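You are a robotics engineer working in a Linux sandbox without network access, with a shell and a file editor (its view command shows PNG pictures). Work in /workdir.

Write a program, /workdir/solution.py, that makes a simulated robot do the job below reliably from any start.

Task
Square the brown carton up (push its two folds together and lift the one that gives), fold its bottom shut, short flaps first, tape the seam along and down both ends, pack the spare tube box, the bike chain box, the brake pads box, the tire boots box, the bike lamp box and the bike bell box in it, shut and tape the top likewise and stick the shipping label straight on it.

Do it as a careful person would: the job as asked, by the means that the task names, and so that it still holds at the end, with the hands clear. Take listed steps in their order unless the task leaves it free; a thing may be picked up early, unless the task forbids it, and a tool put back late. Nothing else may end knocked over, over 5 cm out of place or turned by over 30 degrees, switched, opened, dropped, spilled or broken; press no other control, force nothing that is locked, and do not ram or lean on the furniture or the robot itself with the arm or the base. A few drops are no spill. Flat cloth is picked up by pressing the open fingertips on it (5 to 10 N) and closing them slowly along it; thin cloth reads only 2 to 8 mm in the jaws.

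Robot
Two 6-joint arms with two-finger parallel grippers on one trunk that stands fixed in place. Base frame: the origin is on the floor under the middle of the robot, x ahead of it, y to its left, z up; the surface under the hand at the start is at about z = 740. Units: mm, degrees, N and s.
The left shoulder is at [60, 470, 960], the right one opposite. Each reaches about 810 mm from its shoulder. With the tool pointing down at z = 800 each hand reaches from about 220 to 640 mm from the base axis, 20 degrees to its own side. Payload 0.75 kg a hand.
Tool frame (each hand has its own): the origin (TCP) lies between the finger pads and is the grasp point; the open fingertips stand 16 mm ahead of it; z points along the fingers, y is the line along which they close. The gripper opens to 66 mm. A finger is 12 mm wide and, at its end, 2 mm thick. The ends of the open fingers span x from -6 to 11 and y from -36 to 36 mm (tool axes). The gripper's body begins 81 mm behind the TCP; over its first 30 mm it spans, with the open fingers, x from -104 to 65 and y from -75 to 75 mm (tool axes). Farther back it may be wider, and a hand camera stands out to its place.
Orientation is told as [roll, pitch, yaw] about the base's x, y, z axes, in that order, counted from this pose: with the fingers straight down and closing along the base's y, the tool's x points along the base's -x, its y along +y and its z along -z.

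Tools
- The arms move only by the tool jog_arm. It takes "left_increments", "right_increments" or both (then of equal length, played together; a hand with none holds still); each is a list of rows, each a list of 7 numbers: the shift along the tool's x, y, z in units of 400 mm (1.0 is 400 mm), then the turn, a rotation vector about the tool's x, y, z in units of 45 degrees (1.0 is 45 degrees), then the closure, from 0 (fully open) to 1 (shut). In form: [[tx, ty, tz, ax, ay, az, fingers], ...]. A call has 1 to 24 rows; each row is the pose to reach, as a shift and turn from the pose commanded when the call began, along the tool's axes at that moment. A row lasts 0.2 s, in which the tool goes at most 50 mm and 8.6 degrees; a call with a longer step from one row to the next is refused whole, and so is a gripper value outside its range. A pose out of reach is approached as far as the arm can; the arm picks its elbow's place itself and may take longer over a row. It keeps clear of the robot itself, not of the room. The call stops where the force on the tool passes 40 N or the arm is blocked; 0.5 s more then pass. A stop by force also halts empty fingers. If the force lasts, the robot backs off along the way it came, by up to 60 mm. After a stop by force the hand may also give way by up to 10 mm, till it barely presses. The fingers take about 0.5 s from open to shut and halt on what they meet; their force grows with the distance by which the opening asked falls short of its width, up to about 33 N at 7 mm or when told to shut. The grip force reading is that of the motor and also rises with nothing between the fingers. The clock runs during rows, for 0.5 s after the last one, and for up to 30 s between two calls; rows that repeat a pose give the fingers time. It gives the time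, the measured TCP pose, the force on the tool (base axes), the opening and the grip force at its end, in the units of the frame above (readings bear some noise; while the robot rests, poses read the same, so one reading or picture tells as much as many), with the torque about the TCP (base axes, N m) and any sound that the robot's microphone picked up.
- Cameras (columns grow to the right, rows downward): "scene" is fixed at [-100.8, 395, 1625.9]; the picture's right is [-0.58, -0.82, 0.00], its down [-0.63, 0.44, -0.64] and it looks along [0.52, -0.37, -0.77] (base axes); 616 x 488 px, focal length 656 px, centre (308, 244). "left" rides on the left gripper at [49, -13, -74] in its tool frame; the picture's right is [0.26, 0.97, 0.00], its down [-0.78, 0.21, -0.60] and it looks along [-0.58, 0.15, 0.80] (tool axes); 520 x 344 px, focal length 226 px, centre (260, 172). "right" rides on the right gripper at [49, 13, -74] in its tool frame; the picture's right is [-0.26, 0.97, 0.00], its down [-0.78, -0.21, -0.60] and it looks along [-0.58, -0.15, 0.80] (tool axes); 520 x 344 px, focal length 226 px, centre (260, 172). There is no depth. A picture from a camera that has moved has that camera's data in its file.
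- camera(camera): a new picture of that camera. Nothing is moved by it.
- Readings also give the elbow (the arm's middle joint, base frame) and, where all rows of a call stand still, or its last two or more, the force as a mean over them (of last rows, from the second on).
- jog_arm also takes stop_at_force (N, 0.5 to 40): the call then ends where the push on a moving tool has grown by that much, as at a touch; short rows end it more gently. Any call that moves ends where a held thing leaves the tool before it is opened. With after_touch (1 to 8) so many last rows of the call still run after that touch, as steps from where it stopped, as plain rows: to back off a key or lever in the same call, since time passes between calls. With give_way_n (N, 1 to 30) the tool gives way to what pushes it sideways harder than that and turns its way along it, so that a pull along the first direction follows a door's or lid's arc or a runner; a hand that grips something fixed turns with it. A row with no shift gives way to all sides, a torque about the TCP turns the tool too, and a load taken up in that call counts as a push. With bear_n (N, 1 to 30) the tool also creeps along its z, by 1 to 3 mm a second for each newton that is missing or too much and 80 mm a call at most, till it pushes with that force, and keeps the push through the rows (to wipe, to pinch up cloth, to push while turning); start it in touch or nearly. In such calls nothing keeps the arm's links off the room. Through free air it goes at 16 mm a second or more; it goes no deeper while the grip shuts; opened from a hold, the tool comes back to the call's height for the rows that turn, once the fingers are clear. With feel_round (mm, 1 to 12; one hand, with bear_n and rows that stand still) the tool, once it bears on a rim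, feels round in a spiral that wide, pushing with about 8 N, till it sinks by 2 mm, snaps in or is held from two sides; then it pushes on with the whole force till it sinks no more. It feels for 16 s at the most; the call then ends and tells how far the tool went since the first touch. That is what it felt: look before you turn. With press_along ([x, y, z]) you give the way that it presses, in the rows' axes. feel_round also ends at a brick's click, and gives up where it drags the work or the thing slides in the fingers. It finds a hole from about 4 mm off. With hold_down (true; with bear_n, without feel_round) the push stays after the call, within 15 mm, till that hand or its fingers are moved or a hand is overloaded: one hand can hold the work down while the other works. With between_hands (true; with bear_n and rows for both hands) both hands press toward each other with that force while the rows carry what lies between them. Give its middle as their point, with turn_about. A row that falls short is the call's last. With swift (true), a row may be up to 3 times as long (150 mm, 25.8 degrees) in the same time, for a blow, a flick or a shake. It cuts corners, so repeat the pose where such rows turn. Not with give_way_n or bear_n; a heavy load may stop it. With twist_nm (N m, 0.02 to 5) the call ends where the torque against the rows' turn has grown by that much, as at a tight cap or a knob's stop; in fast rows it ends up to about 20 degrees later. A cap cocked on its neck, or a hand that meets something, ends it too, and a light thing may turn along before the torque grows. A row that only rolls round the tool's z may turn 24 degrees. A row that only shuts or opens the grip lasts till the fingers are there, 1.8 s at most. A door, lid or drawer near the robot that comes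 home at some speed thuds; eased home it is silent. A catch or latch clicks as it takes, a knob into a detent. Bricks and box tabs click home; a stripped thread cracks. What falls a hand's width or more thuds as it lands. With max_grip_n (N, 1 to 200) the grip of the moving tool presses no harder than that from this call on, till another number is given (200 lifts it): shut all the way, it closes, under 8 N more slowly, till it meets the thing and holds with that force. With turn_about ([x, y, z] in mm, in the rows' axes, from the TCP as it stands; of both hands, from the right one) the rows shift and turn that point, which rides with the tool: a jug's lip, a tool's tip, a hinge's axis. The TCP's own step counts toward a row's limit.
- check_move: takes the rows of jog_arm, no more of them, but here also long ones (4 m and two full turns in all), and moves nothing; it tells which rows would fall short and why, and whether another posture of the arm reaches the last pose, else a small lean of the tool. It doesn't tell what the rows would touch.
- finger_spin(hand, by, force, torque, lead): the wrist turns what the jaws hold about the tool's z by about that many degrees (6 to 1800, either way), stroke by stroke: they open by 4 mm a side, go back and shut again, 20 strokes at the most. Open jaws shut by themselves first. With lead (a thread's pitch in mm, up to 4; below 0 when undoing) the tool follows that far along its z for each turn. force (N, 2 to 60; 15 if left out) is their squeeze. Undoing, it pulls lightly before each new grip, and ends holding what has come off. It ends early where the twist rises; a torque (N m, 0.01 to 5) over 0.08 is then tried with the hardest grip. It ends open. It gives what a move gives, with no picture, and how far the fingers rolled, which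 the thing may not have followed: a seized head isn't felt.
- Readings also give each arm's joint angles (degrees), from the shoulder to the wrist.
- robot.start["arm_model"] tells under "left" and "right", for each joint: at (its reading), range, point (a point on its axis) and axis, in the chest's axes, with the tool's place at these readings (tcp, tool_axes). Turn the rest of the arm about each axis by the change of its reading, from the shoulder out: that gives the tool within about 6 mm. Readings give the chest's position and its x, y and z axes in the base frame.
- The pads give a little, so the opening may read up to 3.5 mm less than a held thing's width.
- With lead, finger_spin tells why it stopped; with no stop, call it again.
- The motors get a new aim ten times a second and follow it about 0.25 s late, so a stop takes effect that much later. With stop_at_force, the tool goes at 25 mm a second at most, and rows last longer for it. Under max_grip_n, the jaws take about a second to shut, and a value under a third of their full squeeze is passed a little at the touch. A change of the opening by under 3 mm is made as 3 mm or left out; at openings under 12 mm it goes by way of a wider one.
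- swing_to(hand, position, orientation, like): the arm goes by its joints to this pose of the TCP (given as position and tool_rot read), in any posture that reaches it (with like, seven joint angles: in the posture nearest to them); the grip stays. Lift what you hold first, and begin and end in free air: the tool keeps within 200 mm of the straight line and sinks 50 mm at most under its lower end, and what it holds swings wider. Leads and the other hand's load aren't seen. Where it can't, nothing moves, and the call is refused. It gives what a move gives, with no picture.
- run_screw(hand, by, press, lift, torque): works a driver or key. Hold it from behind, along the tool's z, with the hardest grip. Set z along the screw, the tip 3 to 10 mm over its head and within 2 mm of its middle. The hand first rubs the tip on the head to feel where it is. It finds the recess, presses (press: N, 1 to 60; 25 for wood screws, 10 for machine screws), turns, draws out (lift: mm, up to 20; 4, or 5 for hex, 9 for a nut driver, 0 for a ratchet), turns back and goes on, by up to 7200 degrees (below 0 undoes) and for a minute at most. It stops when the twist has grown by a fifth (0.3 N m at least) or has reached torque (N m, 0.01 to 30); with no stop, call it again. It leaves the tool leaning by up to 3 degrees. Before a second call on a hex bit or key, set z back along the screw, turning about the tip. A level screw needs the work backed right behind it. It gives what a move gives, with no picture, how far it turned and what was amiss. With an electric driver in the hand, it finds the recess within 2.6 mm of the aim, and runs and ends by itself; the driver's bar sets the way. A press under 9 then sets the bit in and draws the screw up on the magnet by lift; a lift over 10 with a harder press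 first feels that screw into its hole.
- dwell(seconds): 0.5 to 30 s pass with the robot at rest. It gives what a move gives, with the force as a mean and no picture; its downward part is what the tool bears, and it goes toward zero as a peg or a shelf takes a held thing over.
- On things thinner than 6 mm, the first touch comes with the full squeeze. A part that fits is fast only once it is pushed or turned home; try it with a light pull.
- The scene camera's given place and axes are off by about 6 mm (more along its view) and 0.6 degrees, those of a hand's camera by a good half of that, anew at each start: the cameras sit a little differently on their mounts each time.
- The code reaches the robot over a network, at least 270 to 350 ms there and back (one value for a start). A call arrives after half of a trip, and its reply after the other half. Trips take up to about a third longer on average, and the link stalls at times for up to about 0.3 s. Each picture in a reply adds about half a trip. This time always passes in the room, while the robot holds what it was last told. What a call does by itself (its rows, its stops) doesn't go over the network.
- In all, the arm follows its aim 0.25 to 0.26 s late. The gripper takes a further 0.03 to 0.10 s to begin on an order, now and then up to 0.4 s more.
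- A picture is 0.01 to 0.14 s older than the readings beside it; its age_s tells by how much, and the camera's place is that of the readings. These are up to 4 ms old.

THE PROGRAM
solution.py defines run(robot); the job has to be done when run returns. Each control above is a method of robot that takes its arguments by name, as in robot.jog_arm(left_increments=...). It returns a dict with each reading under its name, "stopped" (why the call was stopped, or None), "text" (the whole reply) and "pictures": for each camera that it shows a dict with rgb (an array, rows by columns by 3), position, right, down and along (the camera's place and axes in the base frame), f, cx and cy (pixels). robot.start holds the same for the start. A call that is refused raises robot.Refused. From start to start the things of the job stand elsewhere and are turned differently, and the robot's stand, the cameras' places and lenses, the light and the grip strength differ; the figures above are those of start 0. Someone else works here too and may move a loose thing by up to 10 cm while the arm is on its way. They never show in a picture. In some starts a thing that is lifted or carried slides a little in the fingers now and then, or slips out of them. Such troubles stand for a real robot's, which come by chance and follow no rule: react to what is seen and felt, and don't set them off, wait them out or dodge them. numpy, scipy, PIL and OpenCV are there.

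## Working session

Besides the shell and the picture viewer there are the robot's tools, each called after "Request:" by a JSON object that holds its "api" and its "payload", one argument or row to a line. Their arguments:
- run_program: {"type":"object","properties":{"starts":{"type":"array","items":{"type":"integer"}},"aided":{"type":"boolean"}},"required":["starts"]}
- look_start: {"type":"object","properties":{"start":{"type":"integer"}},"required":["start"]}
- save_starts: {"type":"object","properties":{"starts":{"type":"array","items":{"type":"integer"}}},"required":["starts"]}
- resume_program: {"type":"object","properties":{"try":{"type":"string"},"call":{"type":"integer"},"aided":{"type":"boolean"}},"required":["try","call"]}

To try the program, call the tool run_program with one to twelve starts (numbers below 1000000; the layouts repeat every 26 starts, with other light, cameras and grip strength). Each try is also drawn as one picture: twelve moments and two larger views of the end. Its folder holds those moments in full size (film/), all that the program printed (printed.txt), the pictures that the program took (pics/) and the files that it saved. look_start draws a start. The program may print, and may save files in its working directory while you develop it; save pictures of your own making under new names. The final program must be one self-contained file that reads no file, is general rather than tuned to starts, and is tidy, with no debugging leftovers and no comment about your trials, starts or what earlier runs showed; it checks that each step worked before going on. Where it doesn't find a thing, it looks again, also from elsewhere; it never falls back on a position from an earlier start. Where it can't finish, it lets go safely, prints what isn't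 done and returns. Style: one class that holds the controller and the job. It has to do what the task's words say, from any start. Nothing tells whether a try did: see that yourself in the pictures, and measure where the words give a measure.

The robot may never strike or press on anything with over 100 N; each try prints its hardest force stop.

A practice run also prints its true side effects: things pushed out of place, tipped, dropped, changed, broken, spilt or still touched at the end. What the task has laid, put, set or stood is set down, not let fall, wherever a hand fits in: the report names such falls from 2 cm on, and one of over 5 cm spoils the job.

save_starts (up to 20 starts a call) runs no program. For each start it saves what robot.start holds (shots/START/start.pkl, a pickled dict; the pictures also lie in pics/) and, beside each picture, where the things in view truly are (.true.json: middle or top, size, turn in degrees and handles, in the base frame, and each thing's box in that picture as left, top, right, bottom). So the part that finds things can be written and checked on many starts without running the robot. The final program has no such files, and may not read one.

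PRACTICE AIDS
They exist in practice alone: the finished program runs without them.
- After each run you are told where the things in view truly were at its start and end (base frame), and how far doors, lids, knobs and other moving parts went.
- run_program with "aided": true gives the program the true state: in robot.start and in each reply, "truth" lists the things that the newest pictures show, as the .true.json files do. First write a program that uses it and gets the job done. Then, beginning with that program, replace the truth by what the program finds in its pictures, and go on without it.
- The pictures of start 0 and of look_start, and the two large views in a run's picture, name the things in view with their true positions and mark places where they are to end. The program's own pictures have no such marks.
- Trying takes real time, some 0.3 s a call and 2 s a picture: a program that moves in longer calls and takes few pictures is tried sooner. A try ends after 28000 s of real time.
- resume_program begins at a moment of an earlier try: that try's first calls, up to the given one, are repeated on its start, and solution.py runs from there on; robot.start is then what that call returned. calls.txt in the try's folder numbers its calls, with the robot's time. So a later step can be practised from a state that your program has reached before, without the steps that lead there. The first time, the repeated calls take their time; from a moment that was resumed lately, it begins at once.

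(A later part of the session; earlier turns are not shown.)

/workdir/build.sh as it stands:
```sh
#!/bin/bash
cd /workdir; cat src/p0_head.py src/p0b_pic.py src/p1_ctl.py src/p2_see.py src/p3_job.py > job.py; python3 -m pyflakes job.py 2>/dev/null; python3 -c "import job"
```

```bash
cd /workdir && sed -n '1,131p;486,852p' src/p3_job.py
```

```text
    # ----------------------------------------------------------------------------------------- handling the carton

    def set_carton(self, carton, flaps=None):
        """Notes the carton's pose and the angles of its upper flaps."""
        self.carton, self.flaps = carton, self.flaps if flaps is None else np.array(flaps, float)
        flaps = [flap_block(carton, out, angle) for out, angle in zip(SIDES, self.flaps)]
        load = [block(self.inside() @ T, [0, 0, 0], BOXES[name]) for name, T in self.packed.items()]
        self.things.update(zip(CARTON, (wall_blocks(carton, self.depth), flaps[:2], flaps[2:], load)))

    def set_flaps(self, axis, angle):
        self.set_carton(self.carton, np.where(np.dot(SIDES, axis), angle, self.flaps))

    def pair(self, axis):
        """The angles of the two upper flaps that face along this axis."""
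        return self.flaps[np.dot(SIDES, axis) != 0]

    def inside(self):
        """The carton's frame that the boxes' places are given in."""
        return facing(self.carton, X - Y)

    def sides(self, axis):
        """Which of the carton's two sides along this axis each hand takes."""
        left = axis if (self.carton[:3, :3] @ axis)[1] > 0 else -axis
        return {'left': left, 'right': -left}

    def approach(self, planner, closure):
        """Brings both hands up to the carton by planner()'s plans; anew, if it has been moved meanwhile."""
        certain = False
        for _ in range(5):
            plans, was = planner(), self.flat if self.carton is None else self.carton
            self.set_grip(closure)
            self.both(plans)
            if certain or self.carton_stays():
                return plans
            certain = alike(was, self.find_carton(), 6, 3)
        raise RuntimeError('the carton does not stay in its place')

    def plan_carry(self, frames, axis, depth, along=0, slant=0):
        """To take the carton through these frames by two opposite walls, that deep under the rim.

        along shifts both hands the same way from the walls' middles, slant shifts them opposite ways.
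        """
        plans, carton = {}, [b for name in CARTON for b in self.things[name]]
        for hand, out in self.sides(axis).items():
            ways, aside = {}, along * (out @ axis) + slant
            for swing, flip in itertools.product(range(-180, 180, 15), (1, -1)):
                stops = [(frames[0], 30), *((frame, 0) for frame in frames), (frames[-1], 30)]
                grip = on_wall(frames[0], out, depth, swing, flip, 0, aside, 0)
                if grip[2, 2] < 0.1 and distance(place(grip, hand_shape(hand, 0, 25)), carton) > 1:
                    ways[swing, flip] = [on_wall(T, out, depth, swing, flip, off, aside, self.skew) for T, off in stops]
            plans[hand] = self.plan(hand, ways, self.world(*CARTON))
            plans[hand].frames, plans[hand].out = frames, unit(out * [HALF_W, HALF_L, 0] + slant * cross(Z, out))
        return plans

    def carry(self, planner, force):
        """Squeezes the carton between the fingertips and takes it through the frames that planner() has chosen."""
        plans = self.approach(planner, 1)
        first, *_, last = plans['left'].frames

        def squeeze(part, frame, newtons, **pace):
            outward = {hand: frame[:3, :3] @ plan.out for hand, plan in plans.items()}
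            self.go({hand: plan.path[part] for hand, plan in plans.items()}, rate=4,
                    push={hand: -newtons * outward[hand] for hand in HANDS}, **pace)
            if sum(self.lag(hand) @ outward[hand] for hand in HANDS) > 20:
                raise RuntimeError('the carton is not between the hands')

        squeeze(1, first, 0, speed=6)
        squeeze(1, first, force, rows=3)
        self.doubt = last
        squeeze(slice(2, -2), last, force, speed=12)
        squeeze(-2, last, force, speed=10, hold=2)
        self.set_carton(last)
        self.doubt = first
        squeeze(-2, last, 0, rows=3)
        squeeze(-1, last, 0, speed=10)
        if self.find_carton()[:3, 2] @ last[:3, 2] < 0.5:
            raise RuntimeError('the carton has not turned with the hands')

    def easy_carry(self, options):
        """The plans for the first of these sets of plan_carry's arguments that is easy, or else for the best one."""
        best, most = None, -20
        for option in options:
            with contextlib.suppress(RuntimeError):
                plans = self.plan_carry(*option)
                score = min(plan.score for plan in plans.values())
                best, most = (plans, score) if score > most + 1 else (best, most)
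            if most > 5:
                break
        if best is None:
            raise RuntimeError('the hands find no grip on the carton')
        return best

    def plan_slide(self, goal):
        """The longest part of the way to the goal that one easy grip can do."""
        goal, options = facing(goal, self.carton[:3, 0]), []
        grips = ((40, 0), (15, 0), (15, 25), (15, -25))
        for (depth, slant), part, along, axis in itertools.product(grips, (1, 0.7, 0.45), (0, 30, -30, 55, -55), (X, Y)):
            frames = [blend(self.carton, goal, u) for u in np.linspace(0, part, 6)]
            if abs(along) + abs(slant) < 56 and abs((frames[3][:3, :3] @ axis)[1]) > 0.45:
                options.append((frames, axis, depth, along, slant))
        return self.easy_carry(options)

    def fitness(self, carton, planner):
        """How well the carton would stand there: clear of other things and of the edge, and with easy plans."""
        was = self.carton
        self.set_carton(carton)
        try:
            footing = carton[0, 3] - self.edge - max(np.abs(carton[0, :2]) * [70, 85])
            hull = np.vstack([place(T, shell(*np.c_[-half, half], 25)) for name in CARTON for T, half in self.things[name]])
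            score = min(footing, distance(hull, self.world(*CARTON, 'table', 'drop')))
            return min([score] + [plan.score for plan in planner().values()]) if score > 0 else score
        except RuntimeError:
            return -20
        finally:
            self.set_carton(was)

    def slide_for(self, planner, ys, yaws):
        """Slides the standing carton to a place that suits planner()'s plans; the first y and yaw are preferred."""
        goal, best = self.carton, self.fitness(self.carton, planner) + 6
        for i, j, k in sorted(np.ndindex(len(ys), len(yaws), 4), key=sum):
            if best > 14:
                break
            x = max(400, self.edge + max(np.abs(cos_sin(yaws[j])) * [100, 118])) + (0, -12, -24, 20)[k]
            spot = pose([x, ys[i], self.carton[2, 3]], rz(yaws[j]))
            goal, best = max((goal, best), (spot, self.fitness(spot, planner)), key=lambda option: option[1])
        for _ in range(7):
            if alike(self.carton, goal, 5, 2) or self.fitness(self.carton, planner) > min(8, best - 3):
                return
            self.carry(lambda: self.plan_slide(goal), 8 if self.packed else 4)
        raise RuntimeError('the carton does not slide to its place')

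        self.packed[name] = pose(STOWAGE[name] + BOXES[name][2] / 2 * Z)
        self.set_carton(self.carton)
        self.check_box(name)

    def open_up(self):
        """Turns the carton so that the left hand reaches into it, and spreads its long flaps."""
        def planner():
            plans = self.plan_splay()
            splayed = [flap_block(self.carton, out, SPLAYED * abs(out[0])) for out in (X, -X, Y, -Y)] + self.things['walls']
            for name, box in self.boxes.items():
                ways = {end: [moved(box, [0, 0, end]) @ box_grip(name, 8, 0)] for end in (0, 180)}
                plans[name, 'put'] = self.plan('left', {0: [self.berth(name)[0] @ box_grip(name, 8, 0)]}, [])
                if distance(box[None, :3, 3], splayed) < 150 and box[0, 3] < 540:
                    plans[name, 'take'] = self.plan('left', ways, splayed, 66)
            return plans

        self.slide_for(planner, (0, 25, -25, 50), (-50, -45, -55))
        self.splay()

    # -------------------------------------------------------------------------------------------------- taping

    def plan_gun(self):
        """The right arm's postures high over, just over and on the handle of the gun as it lies."""
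        blocks, best = self.world('gun', 'table', 'drop'), SimpleNamespace(score=-2, postures=None)
        for skew in sorted(range(-15, 16, 3), key=abs):
            for q in inverse('right', self.gun @ gun_grip(40, GRIP_X, GRIP_Z, skew)):
                if best.score < 16 - abs(skew) / 3:
                    postures = [nudged('right', q, by * Z - back * self.gun[:3, 0]) for by, back in ((170, 10), (60, 15))] + [q]
                    room = min(distance(place(forward('right', p), hand_shape('right', 56, 0)), blocks) for p in postures)
                    score = min(1.5 * room, 16) - abs(skew) / 3
                    if score > best.score and room > 2 and spare_range(np.array(postures) - self.arms['right'].offset) > 5:
                        best = SimpleNamespace(score=score, postures=postures)
        if best.postures is None:
            raise RuntimeError('the tape gun is out of reach')
        return best

    def drag_gun(self, goal):
        """Drags the gun over the table by its handle till it lies there."""
        for _ in range(4):
            if alike(self.gun, goal, 15, 10):
                return
            frames, ways = [self.gun, *between(self.gun, goal, 3)], {}
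            for (lean, x), end in itertools.product(((30, -55), (15, -55), (0, -62), (-15, -85)), (0, 180)):
                grips = [moved(frame @ gun_grip(lean, x, 0), [0, 0, end]) for frame in frames]
                ways[lean, end] = [shift(grips[0], 70 * Z), *grips, shift(grips[-1], 140 * Z)]
            plan = self.plan('right', ways, self.world('gun', 'table', 'drop'), 46, 0)
            self.set_grip(0.3, 'right')
            self.travel('right', plan.q)
            self.go({'right': plan.path[1]}, 6, hold=1)
            self.go(grip={'right': 1}, hold=5)
            self.go({'right': plan.path[2:-1]}, 5, 3, hold=1)
            self.go(grip={'right': 0.3}, hold=5)
            self.go({'right': plan.path[-1]}, 12)
            self.set_grip(0, 'right')
            self.gun = goal
            self.find_gun()
        raise RuntimeError('the tape gun does not slide to its place')

    def take_gun(self):
        """Grips the gun's handle close to the roll, so that its end comes to rest under the hand, and lifts it."""
        was = self.gun
        self.set_grip(0, 'right')
        self.travel('right', self.plan_gun().postures[0])
        self.find_gun()
        self.gun_home = self.gun
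        try:
            self.plan_gun()
        except RuntimeError:
            self.drag_gun(was)
        high, over, on = self.plan_gun().postures
        self.set_grip(0.15, 'right')
        self.travel('right', high)
        self.bend('right', over, 20)
        if self.share_of('red', self.shoot('right'), [place(self.gun, gun_parts()[1])]) < 0.3:
            raise RuntimeError('the tape gun has been moved')
        self.bend('right', on, 6)
        self.go(grip={'right': 1}, hold=5)
        self.hold_gun(HELD)
        del self.things['gun']
        self.rack = high, over, on
        self.bend('right', over, 6)
        self.bend('right', high, 14)
        self.check_gun()

    def put_gun_back(self):
        """Lays the gun down the way it was lifted, and sees to it that it lies where it was found."""
        high, over, on = self.rack
        if self.gap('right') > 10:
            self.travel('right', high)
            self.bend('right', over, 14)
            self.bend('right', on, 5)
        self.hold_gun(None)
        self.go(grip={'right': 0.15}, hold=5)
        if self.aim('right')[2, 3] < TABLE + 60:
            self.bend('right', over, 10)
        self.things['gun'] = gun_blocks(self.gun)
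        self.travel('right', high)
        self.set_grip(0, 'right')
        self.find_gun()
        self.drag_gun(self.gun_home)

    def hold_gun(self, held):
        """Notes the gun's pose in the right hand's frame."""
        arm, self.held = self.arms['right'], held
        if held is None:
            arm.load, arm.contact, arm.cargo = None, TIP, None
            return
        arm.load, arm.contact = (0.3, place(held, [10, 0, 0])), place(held, ROLLER)
        arm.cargo = np.vstack([place(T, shell(*np.c_[-half, half], 20)) for T, half in gun_blocks(held)])

    def seam(self):
        """The frame on the shut carton whose y runs along the seam to the left."""
        return shift(facing(self.carton, X), 1.5 * Z)

    def on_seam(self, y, z, nod):
        """The right hand with the gun's roller at that place along and over the seam."""
        top = self.seam()
        return gun_pose(place(top, [0, y, z]), top[:3, 1], nod) @ inv(self.gun_in_hand())

    def gun_in_hand(self):
        return HELD if self.held is None else self.held

    def plan_tape(self):
        """The gun's course, and how the left hand holds the long flaps down ahead of it and beside it."""
        top, blocks = self.seam(), self.world(*CARTON)
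        ahead = {(tilt, y): [tip_at(place(top, [0, y + back, z]), fork(-top[:3, 1], tilt))
                             for back, z in ((60, 70), (0, 80), (0, 3))] for tilt, y in ((25, 90), (35, 90), (45, 90), (48, 98))}
        beside = {(y, yaw, flip): [touching(place(top, [52, y, 0]), Z, chisel(rz(yaw) @ -top[:3, 0], 47, flip), off)
                                   for off in (50, 0)] for y in (-30, 0, 30) for yaw in range(0, 61, 15) for flip in (1, -1)}
        plans = {'gun': self.plan('right', {0: [self.on_seam(*mark) for mark in COURSE]}, self.world(*CARTON, 'gun'), least=-4)}
        for name, ways, gap, marks in (('ahead', ahead, 66, COURSE[:1]), ('beside', beside, 0, COURSE[5:8])):
            hands = dense([self.on_seam(*mark) for mark in marks])[::2]
            other = [b for T, q in zip(hands, trace('right', hands, plans['gun'].q))
                     for b in arm_blocks('right', q) + gun_blocks(T @ self.gun_in_hand())]
            plans[name] = self.plan('left', ways, blocks + other, gap)
        return plans

    def press_top(self, plan, closure):
        """The left hand bears on the long flaps."""
        self.set_grip(closure, 'left')
        self.travel('left', plan.q)
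        self.go({'left': plan.path[1:]}, 8)
        self.go(push={'left': -14 * Z}, rows=3)

    def tape(self):
        """Lays one strip up the far end, along the seam and down the near end, and cuts it there."""
        top, plans = self.seam(), self.plan_tape()
        along = top[:3, 1]

        def roll(marks, forward, down, speed=5):
            self.go({'right': [self.on_seam(*mark) for mark in marks]}, speed, 3, push={'right': forward * along - down * Z})
            self.feel_gun()
            return place(inv(top) @ self.where('right') @ self.held, ROLLER)

        self.park('left')
        self.travel('right', plans['gun'].q)
        self.confirm_carton('left')
        self.press_top(plans['ahead'], 0)
        self.set_flaps(X, 90)
        self.sounds.clear()
        for force in (10, 11, 13):
            roll(COURSE[1:2], 0, 0, 15)
            self.check_gun()
            roll(COURSE[2:3], 0, 0, 3)
            roll(COURSE[2:3], force, 0)
            if self.heard('rip'):
                break
        else:
            raise RuntimeError('the tape does not stick')
        roll([(-END, 2, FAR - 4)], force, -2)
        roll([(-END, 14, FAR - 10)], 4, -2, 3)
        roll([(-END + 6, 20, 20), (-104, 18, 15)], 0, 0, 3)
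        self.look_at_gun()
        for y in range(-104, -78, 5):
            if roll([(y, 17, 15)], 0, 0, 3)[1] > -106 and roll([(y + 4, 12, 8)], 2, 10, 2)[1] > -106:
                break
        else:
            raise RuntimeError('the roller does not get over the edge')
        if roll([(-30, 12, -8)], 2, 10)[1] < -50 or self.heard('snap'):
            raise RuntimeError('the tape does not run along the seam')
        held = self.aim('left')
        self.go({'left': shift(held, 15 * Z)}, 5, push={'left': np.zeros(3)})
        self.go({'left': [shift(held, 50 * along + 25 * Z), shift(held, 100 * along + 60 * Z)]}, 15)
        self.press_top(plans['beside'], 1)
        roll([(20, 12, -20)], 2, 11)
        roll([(60, 12, -30)], 2, 11)
        roll([(100, 12, -40)], 1, 12)
        roll([(HALF_L - 4, 12, -42)], 0, 12, 3)
        roll([(HALF_L - 2, 13, -48)], 0, 0, 1)
        roll([(HALF_L + 4, 15, NEAR)], 0, 0, 3)
        roll([(END + 4, 8, NEAR)], 0, 0, 3)
        roll([(END + 2, -4, NEAR)], 0, 0, 3)
        laid = self.heard('rip')
        roll([(END, -5, NEAR)], -9, 0, 1)
        _, y, z = roll([(END, -20, NEAR)], -9, 1)
        last = -20 - (TAB + z - 1.15 * (END - y))
        roll([(END, last, NEAR)], -9, 1, 3)
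        whole = not self.heard('snap')
        for nod in (-50, -45, -40, -35, -30, -25):
            roll([(END + max(0, nod + 38) * 0.4, last + 5, nod)], -5, 0)
        roll(COURSE[9:], 0, 0, 10)
        self.go({'left': plans['beside'].path[0]}, 10, push={'left': np.zeros(3)})
        if not (whole and self.heard('rip') > laid > 11):
            raise RuntimeError('the tape has not run off the roll all the way')

    # ------------------------------------------------------------------------------------------------ the label

    def plan_peel(self):
        label = self.label
        ahead, ways = label[:3, 0], {}
        for dip, side, flip in itertools.product((25, 35, 40), range(-60, 61, 10), (1, -1)):
            R = rot(dip * label[:3, 1]) @ rz(side) @ chisel(ahead, 90, flip)
            grip = tip_at(place(label, [-LABEL[0] / 2 + 12, 0, 0]), R)
            ways[dip, side, flip] = [shift(grip, up * Z - back * ahead)
                                     for back, up in ((16, 45), (16, 0), (0, 0), (0, 12), (0, 30), (10, 55), (20, 90), (20, 140))]
        for dip, side, least in ((35, 0, 8), (35, 20, 8), (35, 40, 6), (40, 60, 4), (40, 60, 0)):
            with contextlib.suppress(RuntimeError):
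                some = {key: way for key, way in ways.items() if key[0] <= dip and abs(key[1]) <= side}
                return self.plan('right', some, self.world('feeder', 'label'), 24, least=least)
        raise RuntimeError('the label is out of reach')

    def take_label(self):
        """Pinches the label's free end and peels it off its feeder."""
        for _ in range(4):
            was = self.label
            shot = self.face('right', was[:3, 3], [[x, y, -1] for x in (0, 0.5, 1) for y in (-0.5, 0)], 260)
            self.find('label', self.see_label, 'right', [shot])
            if alike(was, self.label, 8, 4):
                break
        plan = self.plan_peel()
        self.set_grip(0.62, 'right')
        self.travel('right', plan.q)
        self.go({'right': plan.path[1:3]}, 5, hold=1)
        self.go({'right': plan.path[3]}, 6, grip={'right': 0.85})
        self.go(grip={'right': 1}, hold=4)
        self.go({'right': plan.path[4:]}, 4)
        del self.things['label']
        self.pinch = label_grip(*plan.key[1:])
        self.arms['right'].cargo = place(inv(self.pinch), np.vstack(label_parts() + label_parts(10, 6)))

    def plan_stick(self, pinch):
        """The right hand's arc that lays the label down from its far end, and the left hand's way of pressing it."""
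        spot, blocks = self.seam() @ pose([LABEL_X, 0, 0]), self.world(*CARTON)
        arc = [spot @ pose(LABEL[0] / 2 * Y - 101 * rx(-angle) @ Y) @ pinch for angle in (40, 30, 20, 12, 5)]
        ways = {(yaw, flip): [spot @ touching(y * Y, Z, chisel(rz(yaw) @ -Y, 47, flip), off)
                              for y, off in ((44, 50), (44, 0), (-44, 0))]
                for yaw in (-30, -15, 0, 15, 30) for flip in (1, -1)}
        return {'left': self.plan('left', ways, blocks), 'right': self.plan('right', {0: [shift(arc[0], 50 * Z), *arc]}, blocks)}

    def lay_label(self):
        """Brings the label over the carton, turns it into line with the seam and lays it down."""
        arm = self.arms['right']
        if arm.cargo is None:
            pinch = label_grip(*self.plan_peel().key[1:])
            self.slide_for(lambda: self.plan_stick(pinch), (-40, -80, 0), (0, 20, -20, 40))
            self.take_label()
        self.travel('right', self.plan_stick(self.pinch)['right'].q)
        hanging = self.look_at_label(self.where('right') @ inv(self.pinch))
        if hanging is None:
            arm.cargo = None
            raise RuntimeError('the label is not in the fingers')
        self.pinch = inv(hanging) @ self.where('right')
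        self.confirm_carton('left')
        plan = self.plan_stick(self.pinch)['right']
        self.travel('right', plan.q)
        self.go({'right': plan.path[1]}, 5)
        arm.cargo = None
        self.go({'right': plan.path[2:]}, 3)

    def press_label(self):
        """Holds the label down while the right hand lets go of it, and presses it on all over."""
        spot, held, plan = self.seam() @ pose([LABEL_X, 0, 0]), self.aim('right'), self.plan_stick(self.pinch)['left']
        dabs = [(0, 44), (0, 22), (0, 0), (0, -22), (0, -44), (26, -44), (-26, -44), (-26, 0), (26, 0), (26, 44), (-26, 44)]
        self.set_grip(1, 'left')
        self.travel('left', plan.q)
        for x, y in dabs:
            on = touching(place(spot, [x, y, 0]), Z, plan.path[0][:3, :3])
            self.go({'left': shift(on, 14 * Z)}, 12)
            self.go({'left': on}, 4)
            self.go(push={'left': -9 * Z}, rows=3, hold=2)
            if self.arms['right'].grip:
                self.go(grip={'right': 0.85}, hold=4)
                self.go({'right': [shift(held, -30 * spot[:3, 1]), shift(held, -70 * spot[:3, 1] + 30 * Z)]}, 4)
                self.park('right')
            self.go({'left': shift(on, 14 * Z)}, 5, push={'left': np.zeros(3)})
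        self.go({'left': shift(on, 60 * Z)}, 12)
        self.check_label()

    def check_label(self):
        shots = self.watch()
        self.find('carton', self.see_carton, 'left', shots)
        spot = self.seam() @ pose([LABEL_X, 0, 0], rz(90))
        label, _ = self.locate(shots, corners([block(np.eye(4), [0, 0, 0], [*LABEL, 0.4])]), ['white'], spot[2, 3], spot)
        self.note_fit('stuck', _, [yaw_of(label) - yaw_of(spot), *(label - spot)[:2, 3]] if _ else [0])
        if label is None or abs(wrap(yaw_of(label) - yaw_of(spot), 180)) > 6 or norm((label - spot)[:2, 3]) > 25:
            raise RuntimeError('the label does not lie straight on the carton')

    # ----------------------------------------------------------------------------------------------------- the job

    def seal(self):
        """Fetches the gun, tapes the seam that is up, and puts the gun back."""
        self.slide_for(lambda: {**self.plan_tape(), 'take': self.plan_gun()}, (-120, -135, -105, -150), (45, 40, 50, 35))
        self.take_gun()
        self.tape()
        self.park('left')
        self.put_gun_back()
        self.find_carton()
        if min(self.pair(X)) < 78:
            raise RuntimeError('the tape does not hold the flaps down')
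        self.set_carton(self.carton, [TUCKED, TUCKED, 90, 90])

    def retreat(self):
        """Stops pushing, lets go of the carton, puts the gun back, and draws both hands clear."""
        self.go(push={hand: np.zeros(3) for hand in HANDS}, rows=3)
        for hand, arm in self.arms.items():
            if arm.cargo is None and self.room(hand, arm.q, self.world()) < 40:
                self.set_grip(min(arm.grip, 0.85), hand)
                with contextlib.suppress(RuntimeError):
                    self.bend(hand, nudged(hand, arm.q, 45 * Z - 55 * self.aim(hand)[:3, 2]), 10)
        self.park('left')
        if self.held is not None:
            self.put_gun_back()
        self.park()

    def attempt(self, name, step, tries=5):
        """Does a step; if it goes wrong, draws back, looks at the carton and begins it again. False if all tries fail."""
        for count in range(tries):
            try:
                if count:
                    self.retreat()
                    self.find_carton()
                step()
                return True
            except (*TROUBLES, self.robot.Refused) as trouble:
                self.trouble(trouble)
                print(f'Trouble in the step "{name}": {trouble}')
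        return False

    def steps_of_job(self):
        return [('look the table over', self.survey),
                ('square the carton up', self.square_up),
                ('stand it bottom up', self.stand_up),
                ('shut the bottom', self.shut),
                ('tape the bottom', self.seal),
                ('turn the carton over', self.turn_over),
                ('spread its top flaps', self.open_up),
                *((f'pack the {name}', functools.partial(self.stow, name)) for name in STOWAGE),
                ('shut the top', self.shut),
                ('tape the top', self.seal),
                ('lay the label on', self.lay_label),
                ('press the label down', self.press_label)]

    def work(self):
        """Does the job; where it cannot go on, it lets go and tells what is not done."""
        steps = self.steps_of_job()
        while steps and self.attempt(*steps[0]):
            steps.pop(0)
        if steps:
            print('Not done: ' + ', '.join(name for name, _ in steps) + '.')
            with contextlib.suppress(*TROUBLES, self.robot.Refused):
                self.retreat()
        else:
            print('The carton is packed, taped and labelled.')


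def run(robot):
    Packer(robot).work()
```

View /workdir/runs/081_start62/film.png

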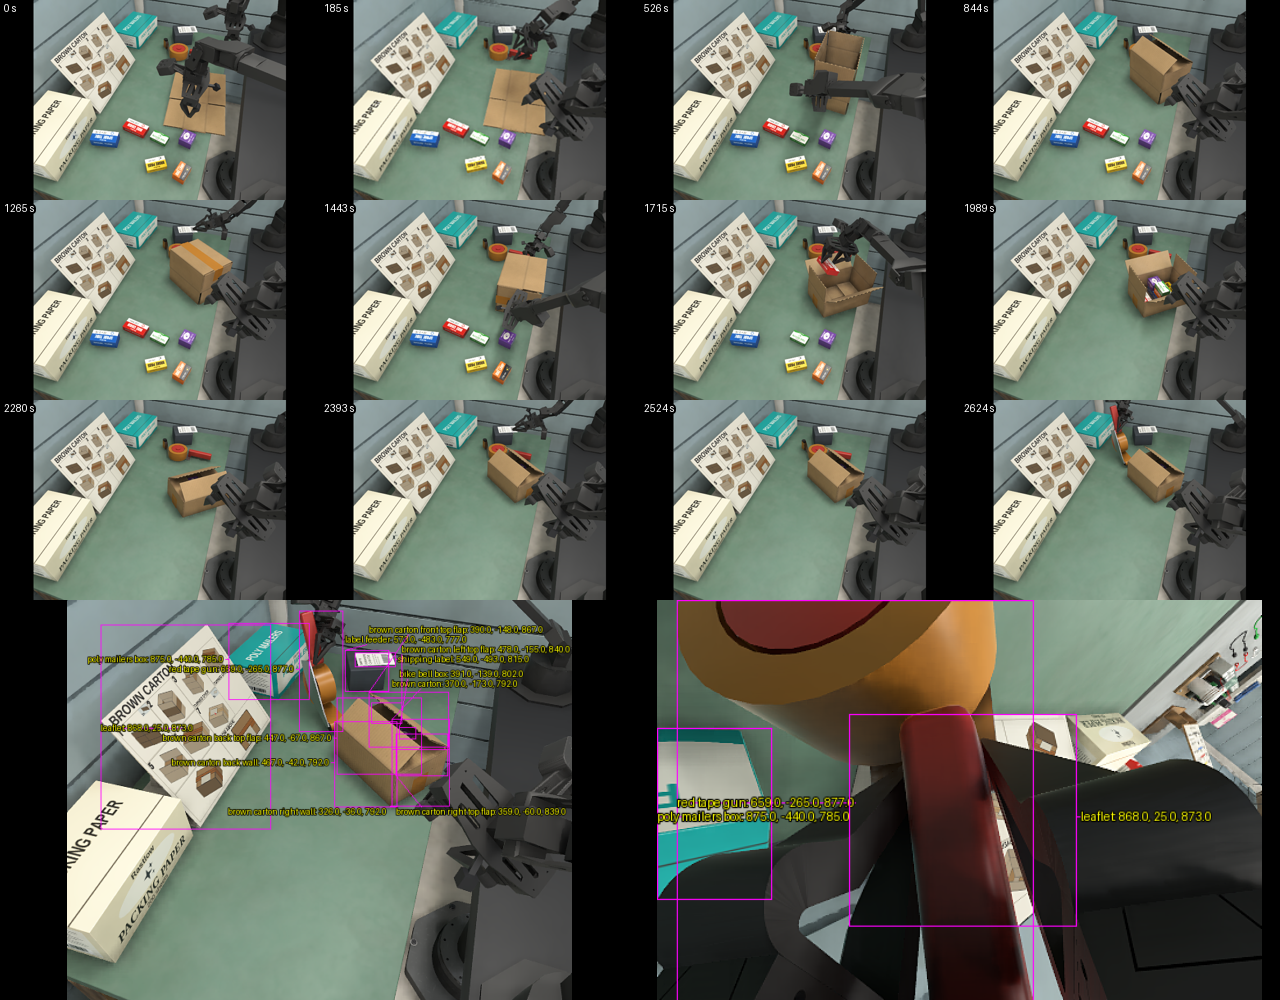

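```bash
cd /workdir && tail -60 runs/081_start62/calls.txt | cut -c1-220; ls runs/081_start62/pics | tail -30; cat final.sh | head -30
```

```text
911 2457.4 s jog_arm
912 2460.4 s jog_arm
913 2460.7 s camera
914 2463.0 s jog_arm
915 2464.4 s jog_arm
916 2467.8 s jog_arm
917 2473.5 s jog_arm
918 2477.8 s jog_arm
919 2483.7 s jog_arm
920 2489.3 s jog_arm
921 2493.2 s jog_arm
922 2494.2 s swing_to
923 2497.6 s jog_arm
924 2503.2 s jog_arm
925 2504.2 s jog_arm
926 2506.2 s jog_arm
927 2509.8 s jog_arm
928 2512.3 s jog_arm
929 2514.1 s jog_arm
930 2514.3 s camera
931 2514.8 s camera
932 2520.7 s jog_arm
933 2522.5 s jog_arm
934 2522.9 s camera
935 2523.4 s camera
936 2523.8 s camera
937 2530.1 s jog_arm
938 2532.1 s jog_arm
939 2532.4 s camera
940 2532.9 s camera
941 2535.1 s jog_arm
942 2537.9 s jog_arm
943 2538.2 s camera
944 2543.6 s jog_arm
945 2546.0 s jog_arm
946 2551.2 s jog_arm
947 2554.7 s jog_arm
948 2555.0 s camera
949 2563.0 s jog_arm
950 2566.0 s jog_arm
951 2567.8 s jog_arm
952 2568.1 s camera
953 2573.9 s jog_arm
954 2578.0 s jog_arm
955 2582.4 s jog_arm
956 2583.8 s jog_arm
957 2586.9 s jog_arm
958 2587.2 s camera
959 2589.2 s jog_arm
960 2590.6 s jog_arm
961 2594.0 s jog_arm
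962 2599.7 s jog_arm
963 2603.9 s jog_arm
964 2607.9 s jog_arm
965 2609.3 s jog_arm
966 2613.4 s jog_arm
967 2614.8 s jog_arm
968 2618.5 s jog_arm
969 2619.9 s jog_arm
970 2623.7 s jog_arm
934_scene.json
934_scene.png
943_right.json
943_right.png
948_right.json
948_right.png
952_scene.json
952_scene.png
958_right.json
958_right.png
975_right.json
975_right.png
976_scene.json
976_scene.png
979_left.json
979_left.png
980_right.json
980_right.png
981_scene.json
981_scene.png
984_right.json
984_right.png
985_scene.json
985_scene.png
988_right.json
988_right.png
993_right.json
993_right.png
997_scene.json
997_scene.png
#!/bin/bash
# the self-contained program: job.py without the practice hooks
cd /workdir; ./build.sh
grep -vE 'self\.(note_fit|trouble|check_box)\(' job.py > solution.py; python3 -m pyflakes solution.py; python3 -c "import solution"; wc solution.py; awk 'length>130' solution.py | wc -l
```

```bash
cd /workdir && cat src/p2_see.py
```

```text
    # -------------------------------------------------------------------------------------------------- seeing

    def shoot(self, camera):
        """A new picture with its colours balanced on table and card, and with what the arms hide in it."""
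        picture = self.call('camera', camera=camera)['pictures'][camera]
        shot = SimpleNamespace(camera=camera, rgb=np.float32(picture['rgb']), f=picture['f'],
                               centre=np.array([picture['cx'], picture['cy']]) - 0.5,
                               told=pose(picture['position'], axes(picture['along'], picture['right'])),
                               joints={hand: self.joints(hand) for hand in HANDS})
        logs = np.log(cv2.GaussianBlur(shot.rgb, (0, 0), 0.8) + 4)
        tints = logs[..., ::2] - logs[..., 1:2]
        self.casts[camera] = self.casts.get(camera, 0) + cast_votes(tints)
        cast = CASTS[list(np.unravel_index(self.casts[camera].argmax(), self.casts[camera].shape))]
        tints = (tints - cast) @ [1, 1j]
        shot.hue, shot.chroma = np.angle(tints, deg=True), np.where(logs.min(2) < 5.47, np.abs(tints), 0.01)
        shot.chroma[logs.max(2) < np.where(shot.chroma < 0.13, 5.05, 3.6)] = -1
        table = painted(shot, ['table'])
        light = logs[..., 1] - np.median(np.r_[logs[table, 1], 5])
        shot.chroma[table & (light > 0.36)], shot.chroma[table & (light < -0.8)] = 0.5, -1
        shot.hidden = np.zeros(shot.hue.shape, bool)
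        for hand in HANDS:
            if hand == camera:
                fingers = [place(self.read_pose(hand), finger) for finger in finger_parts(self.gap(hand))]
                shot.hidden |= covered(shot, shot.told, fingers, 2)
            else:
                arm = corners(arm_blocks(hand, shot.joints[hand] + self.arms[hand].offset))
                shot.hidden |= covered(shot, self.eye(shot), arm, 5)
        dark = np.uint8(logs.max(2) < 4.1)
        shot.hidden |= cv2.dilate(dark & cv2.dilate(np.uint8(shot.hidden), np.ones((21, 21))), np.ones((3, 3))) > 0
        return shot

    def eye(self, shot):
        """Where the camera truly was."""
        mount = self.mounts[shot.camera]
        eye = shot.told @ pose(mount[:3], rot(mount[3:]))
        if shot.camera not in HANDS:
            return eye
        hand, q = shot.camera, shot.joints[shot.camera]
        return forward(hand, q + self.arms[hand].offset) @ inv(forward(hand, q)) @ eye

    def watch(self):
        """Shots of the middle of the table from all cameras."""
        self.park()
        return [self.shoot(camera) for camera in (*HANDS, 'scene')]

    def calibrate(self, shots):
        """Finds the errors of the joints and of the cameras' mounts from the flat carton's outline in all shots."""
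        parts, before = flat_parts(), {hand: arm.offset for hand, arm in self.arms.items()}
        regions = [~painted(shot, ['table']) for shot in shots]
        charts = [~shot.hidden * (1.0 * painted(shot, ['card']) - ~region) for shot, region in zip(shots, regions)]
        flat = search(shots, [self.eye(shot) for shot in shots], charts, parts, TABLE)
        if flat is None:
            return False
        flat = flat if flat[0, 0] > 0 else moved(flat, [0, -160, 180])

        def scene(x):
            self.arms['left'].offset, self.arms['right'].offset, *mounts = np.split(x[3:], 5)
            self.mounts = dict(zip(self.mounts, mounts))
            placed = [place(moved(flat, x), part) for part in parts]
            return [(self.eye(shot), placed) for shot in shots]

        spread = [50, 50, 20] + [1, 0.4, 0.4, 2.5, 1.5, 3.5] * 2 + [2, 2, 2, 0.3, 0.3, 0.3] * 2 + [4, 4, 8, 0.5, 0.5, 0.5]
        x, hits = fit(shots, regions, scene, spread, (30, 30, 24, 16, 10, 6, 4, 3))
        for hand, arm in self.arms.items():
            arm.q = arm.q + arm.offset - before[hand]
        self.set_flat(moved(flat, x))
        return hits.sum() > max(500, len(hits) / 2)

    def charts(self, shots, paints, mixed=False, without=()):
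        """Where in each shot a thing of these colours can be, and how much each pixel speaks for or against it.

        A mixed thing has other colours as well, and is told from the table alone. The things named in `without` are
        not looked at.
        """
        others = corners([b for name in without for b in self.things.get(name, [])])
        regions, charts = [], []
        for shot in shots:
            own = painted(shot, paints)
            regions.append(~painted(shot, ['table']) if mixed else binary_closing(own, iterations=2) | own)
            charts.append(np.where(shot.hidden | covered(shot, self.eye(shot), others), 0, 1.0 * own - ~regions[-1]))
        return regions, charts

    def locate(self, shots, parts, paints, height, near=None, least=0.3, **colouring):
        """The level pose of a thing of this shape and colour and the share of its outline that is seen; or None and 0."""
        eyes, (regions, charts) = [self.eye(shot) for shot in shots], self.charts(shots, paints, **colouring)
        best, most = (None, 0), 0
        for attempt in range(near is None, 4):
            rough = search(shots, eyes, charts, parts, height, near) if attempt else near
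            if rough is None:
                break

            def scene(x):
                return [(eye, [place(moved(rough, x), part) for part in parts]) for eye in eyes]

            x, hits = fit(shots, regions, scene, [20, 20, 10], (12, 8, 5, 3, 3))
            share = hits.sum() / (len(hits) + 10)
            masks = [covered(shot, *view) & (chart > 0) for shot, view, chart in zip(shots, scene(x), charts)]
            merit = share ** 2 * (sum(mask.sum() for mask in masks) - 20)
            self.note_fit(attempt, share, x)
            if share > least and merit > most:
                best, most = (moved(rough, x), share), merit
                if share > 0.55:
                    break
            if attempt:
                charts = [chart - mask for chart, mask in zip(charts, masks)]
        return best

    def match_card(self, shots, near, shape, spread):
        """Lays shape(x) on the card at a level pose. Gives the share of its outline that is seen, its pose, and x."""
        eyes = [self.eye(shot) for shot in shots]

        def scene(x):
            parts = [place(moved(near, x), part) for part in shape(x[3:])]
            return [(eye, parts) for eye in eyes]

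        x, hits = fit(shots, self.charts(shots, CARD)[0], scene, [20, 20, 10, *spread], (14, 10, 6, 4, 3))
        self.note_fit('card', hits.sum() / (len(hits) + 20), x)
        return hits.sum() / (len(hits) + 20), moved(near, x), x[3:]

    def set_flat(self, flat, opened=0):
        """Notes the pose of the carton that is not yet square, and how far it is opened."""
        (c, s), self.flat, self.opened = cos_sin(opened), flat, opened
        self.things['flat'] = [block(flat, [0, -up * c, 6 + up * s], [262, 230, 13]) for up in range(0, 161, 40)]

    def see_flat(self, shots):
        """Notes where the carton that is not yet square lies; once it has been pushed, also how far it is open."""
        flat, most = self.locate(shots, flat_parts(), ['card'], TABLE, self.flat, mixed=True)
        opened = 0
        for guess in (88, 68, 48, 28, 12) if self.opened else ():
            near, _ = self.locate(shots, sleeve_parts(guess), CARD, TABLE, self.flat, 0.1, without=['gun'])
            if near is not None:
                near = facing(near, X)
                share, near, x = self.match_card(shots, near, lambda x: sleeve_parts(guess + x[0]), [10])
                if share > most:
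                    most, flat, opened = share, near, guess + x[0]
            if most > 0.6:
                break
        if most > 0.35:
            self.set_flat(flat if flat[0, 0] > 0 else moved(flat, [0, -160, 180]), opened * (opened > 6))
        return most > 0.35

    def match_carton(self, shots, carton):
        """The share of the erected carton's outline that is seen near this pose, its pose, its skew and its flaps."""
        level = pose([*place(carton, (self.rise() - self.depth) / 2 * Z)[:2], TABLE])
        local, flaps, (_, charts) = inv(level) @ carton, self.flaps, self.charts(shots, CARD, without=['gun'])
        level, _ = self.locate(shots, carton_parts(local, self.depth, flaps), CARD, TABLE, level, 0.1, without=['gun'])
        if level is None:
            return 0, carton, 0, flaps
        level = facing(level, X)

        def shape(x):
            return carton_parts(local @ pose([0, 0, 0], np.array([rz(x[0]) @ X, Y, Z]).T), self.depth, flaps + x[1:])

        def cover(angles):
            parts = carton_parts(level @ local, self.depth, angles)
            return (sum(chart[covered(shot, self.eye(shot), parts, 0)].sum() for shot, chart in zip(shots, charts))
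                    - 60 * math.sqrt(np.abs(angles - flaps).sum()))

        for i in (2, 3, 0, 1):
            flaps = max([flaps] + [np.where(np.arange(4) == i, angle, flaps) for angle in range(-45, 91, 15)], key=cover)
        share, level, x = self.match_card(shots, level, shape, [2, 6, 6, 6, 6])
        return share, level @ local, x[0], flaps + x[1:]

    def see_carton(self, shots):
        """Notes where the erected carton is, how far its walls are out of square and how its upper flaps stand."""
        best = self.match_carton(shots, self.carton)
        if self.doubt is not None and best[0] < 0.7:
            best = max(best, self.match_carton(shots, self.doubt), key=lambda match: match[0])
        share, carton, skew, flaps = best
        if share > 0.42:
            self.doubt, self.skew = None, skew
            self.set_carton(carton, flaps)
        return share > 0.42

    def see_box(self, name, shots):
        others = [other for other in self.things if other in (*BOXES, *CARTON, 'flat', 'gun') and other != name]
        was = self.boxes.get(name)
        box, _ = self.locate(shots, box_parts(name), [BOX_PAINTS[name]], TABLE + BOXES[name][2] / 2, was,
                             mixed=True, without=others)
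        if box is not None:
            self.set_box(name, box if was is None else facing(box, was[:3, 0]))
        return box is not None

    def box_stays(self, name):
        """Whether the box still lies under the left hand."""
        was, shot = self.boxes[name], self.shoot('left')
        if self.see_box(name, [shot]):
            return alike(was, self.boxes[name], 8, 8)
        return self.share_of(BOX_PAINTS[name], shot, box_parts(name, was)) > 0.1

    def share_of(self, paint, shot, parts):
        """How much of the place where the parts should be has this colour."""
        mask = covered(shot, self.eye(shot), parts, 0) & ~shot.hidden
        self.note_fit('shows', painted(shot, [paint])[mask].sum() / (mask.sum() + 1), [mask.sum()])
        return painted(shot, [paint])[mask].sum() / (mask.sum() + 1)

    def see_gun(self, shots):
        gun, _ = self.locate(shots, gun_parts()[:2], ['red', 'orange'], GUN_Z, self.gun)
        if gun is not None:
            self.gun, self.things['gun'] = gun, gun_blocks(gun)
        return gun is not None

    def look_at_gun(self):
        """Notes how the gun sits in the fingers, from that hand's own camera; False unless it is seen to sit well."""
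        self.feel_gun()
        shot, hand, (roll, handle, hub) = self.shoot('right'), self.where('right'), gun_parts(-75)
        eye, red, matches = self.eye(shot), painted(shot, ['red']), []
        shot.hidden[:] = False

        def held(x):
            return pose(x[:3], ry(x[3]) @ rot(x[4] * HELD[:3, 2])) @ HELD

        def scene(x):
            return [(eye, [place(hand @ held(x), part) for part in parts]) for parts in ([roll, handle], [handle], [hub])]

        for guess in np.outer((0, 7, 14, -6), [0, 0, 0, 1, 0]) + [-1.5, 0, 1, 0, 0]:
            x, hits = fit([shot] * 3, [red | painted(shot, CARD), red, red], lambda x: scene(guess + x), [4, 1, 1, 5, 1],
                          (14, 10, 6, 4, 4))
            matches.append((hits.sum() / (len(hits) + 20), guess + x))
        share, x = max(matches, key=lambda match: match[0])
        self.note_fit('held', share, x)
        well = share > 0.25 and norm(x[:3]) < 13 and abs(x[3]) < 17
        if well:
            self.hold_gun(held(x))
        return well

    def check_gun(self):
        if not self.look_at_gun():
            raise RuntimeError('the tape gun does not sit well in the fingers')

    def feel_gun(self):
        if abs(self.gap('right') - 23) > 4:
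            raise RuntimeError('the tape gun is not in the fingers')

    def look_at_label(self, hanging):
        """How the label, which should hang in that frame, truly hangs from the right hand."""
        shots = [self.shoot('left'), self.shoot('scene')]
        eyes, regions = [self.eye(shot) for shot in shots], self.charts(shots, ['white'])[0]

        def frame(x):
            return hanging @ pose(x[:3], rot(x[3] * rx(-30) @ Z))

        def scene(x):
            return [(eye, [place(frame(x), part) for part in label_parts(*x[4:])]) for eye in eyes]

        matches = []
        for guess in np.outer((0, -10, 10, -20, 20), [0, 0, 0, 1, 0, 0]):
            x, hits = fit(shots, regions, lambda x: scene(guess + x), [3, 3, 1, 5, 5, 2], (14, 10, 6, 4, 3))
            matches.append((hits.sum() / (len(hits) + 10), guess + x))
        share, x = max(matches, key=lambda match: match[0])
        self.note_fit('label', share, x)
        return frame(x) if share > 0.3 else None

    def see_label(self, shots):
        label, _ = self.locate(shots, corners([block(np.eye(4), [0, 0, 0], [*LABEL, 0.4])]), ['white'], LABEL_Z, self.label,
                               without=['drop'] * (self.label is None))
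        if label is not None:
            self.label = facing(label, X)
            self.things['feeder'] = [block(self.label, [26, 0, -38], [120, 118, 75])]
            self.things['label'] = [block(self.label, [0, 0, 0], [*LABEL, 2])]
        return label is not None

    def find(self, what, see, hand, shots):
        """Looks for a thing in the shots, and then from other places over the hand's side of the table."""
        spots = [(x, y * SIDE[hand], TABLE) for x, y in ((480, 250), (680, 450), (450, 0), (380, 450), (680, 200))]
        while not see(shots):
            if not spots:
                raise RuntimeError(f'the {what} is not to be seen')
            with contextlib.suppress(RuntimeError):
                sights = [[x, y, -1] for x in (0, 0.4, 0.8) for y in (-0.4, 0, 0.4)]
                shots = shots[-2:] + [self.face(hand, np.array(spots.pop(0)), sights, 430)]

    def find_carton(self):
        """Looks for the carton, flat or erected, and gives its pose."""
        self.find('carton', self.see_flat if self.carton is None else self.see_carton, 'left', self.watch())
        return self.flat if self.carton is None else self.carton

    def find_gun(self):
        self.find('tape gun', self.see_gun, 'right', [self.shoot('right'), self.shoot('scene')])

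    def carton_stays(self):
        """Whether the scene camera plainly shows the carton where it was."""
        shot, erected = self.shoot('scene'), self.carton is not None
        parts = (carton_parts(self.carton, self.depth, self.flaps) if erected
                 else [place(self.flat, part) for part in (sleeve_parts(self.opened) if self.opened else flat_parts())])
        x, hits = fit([shot], [painted(shot, CARD)], lambda x: [(self.eye(shot), [part + [*x, 0] for part in parts])],
                      [10, 10], (5, 3))
        self.note_fit('stays', hits.sum() / (len(hits) + 20), np.r_[x, len(hits)])
        return hits.sum() > 0.4 * (len(hits) + 20) and norm(x) < 6

    def confirm_carton(self, free_hand):
        """Makes sure that the carton still stands where it was."""
        was = self.carton
        if not (self.carton_stays() or self.see_carton([self.shoot(free_hand), self.shoot('scene')])
                and alike(was, self.carton, 6, 3)):
            raise RuntimeError('the carton has been moved')

    def map_table(self, shots):
        """Finds the table's near edge, and takes all that hides it at the back or ends it at the right as in the way."""
        xs, ys = np.arange(180, 950, 5.0), np.arange(-750, 750, 5.0)
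        grid = np.stack(np.meshgrid(xs, ys, [TABLE], indexing='ij'), axis=-1)[:, :, 0]
        bare = np.any([pick(binary_erosion(painted(shot, ['table']) & ~shot.hidden), project(shot, self.eye(shot), grid))
                       for shot in shots], axis=0)
        bare = binary_opening(bare, np.ones((3, 3)))
        self.edge, end = xs[bare.mean(1) > 0.35][0] + 3, ys[bare.mean(0) > 0.25][0]
        self.station = max(400, self.edge + 100)
        self.things['wall'] = [block(np.eye(4), [500, end - 50, 1000], [2000, 100, 2000])]
        for T, half in self.world('table', 'platform', 'wall', 'drop', 'back'):
            bare |= (np.abs(place(inv(T), grid)) < half + 25)[..., :2].all(2)
        backs = np.percentile(np.reshape([xs[line][-1] if line.sum() > 50 else xs[-1] for line in bare.T], (15, -1)), 15, 1)
        self.things['back'] = [block(np.eye(4), [back + lean + 200, y, TABLE], [400, 100, 2 * height])
                               for back, y in zip(backs, ys.reshape(15, -1).mean(1)) for lean, height in ((0, 140), (50, 275))]
        self.things['drop'] = [block(np.eye(4), [x, 0, TABLE - 1], [1000, 3000, 1])
                               for x in (self.edge - 500, np.median(backs) + 500)]

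    def survey(self):
        """Looks the table over with both hands, learns the arms' errors and finds all things."""
        self.things['back'] = [block(np.eye(4), *shape) for shape in (([600, 0, TABLE], [800, 1600, 220]),
                               ([800, 0, TABLE], [400, 1600, 560]), ([500, -650, 1000], [1000, 100, 2000]))]
        for _ in range(3):
            before, views = self.watch(), {hand: [] for hand in HANDS}
            for hand in HANDS:
                for q in SURVEY:
                    self.travel(hand, q)
                    views[hand].append(self.shoot(hand))
                self.park(hand)
            after = self.watch()
            if self.calibrate(before + views['left'] + views['right'] + after) and self.see_flat(before):
                first = self.flat
                if self.see_flat(after) and alike(first, self.flat, 4, 1.5):
                    break
        else:
            raise RuntimeError('the flat carton is not to be seen')
        shots = views['left'] + views['right'] + after
        self.map_table(shots)
        left, right = (views[hand][-2:] + after for hand in HANDS)
        self.find('tape gun', self.see_gun, 'right', right)
        self.find('label', self.see_label, 'right', right)
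        for name in BOXES:
            self.find(name, functools.partial(self.see_box, name), 'left', left)
        self.map_table(shots)
```

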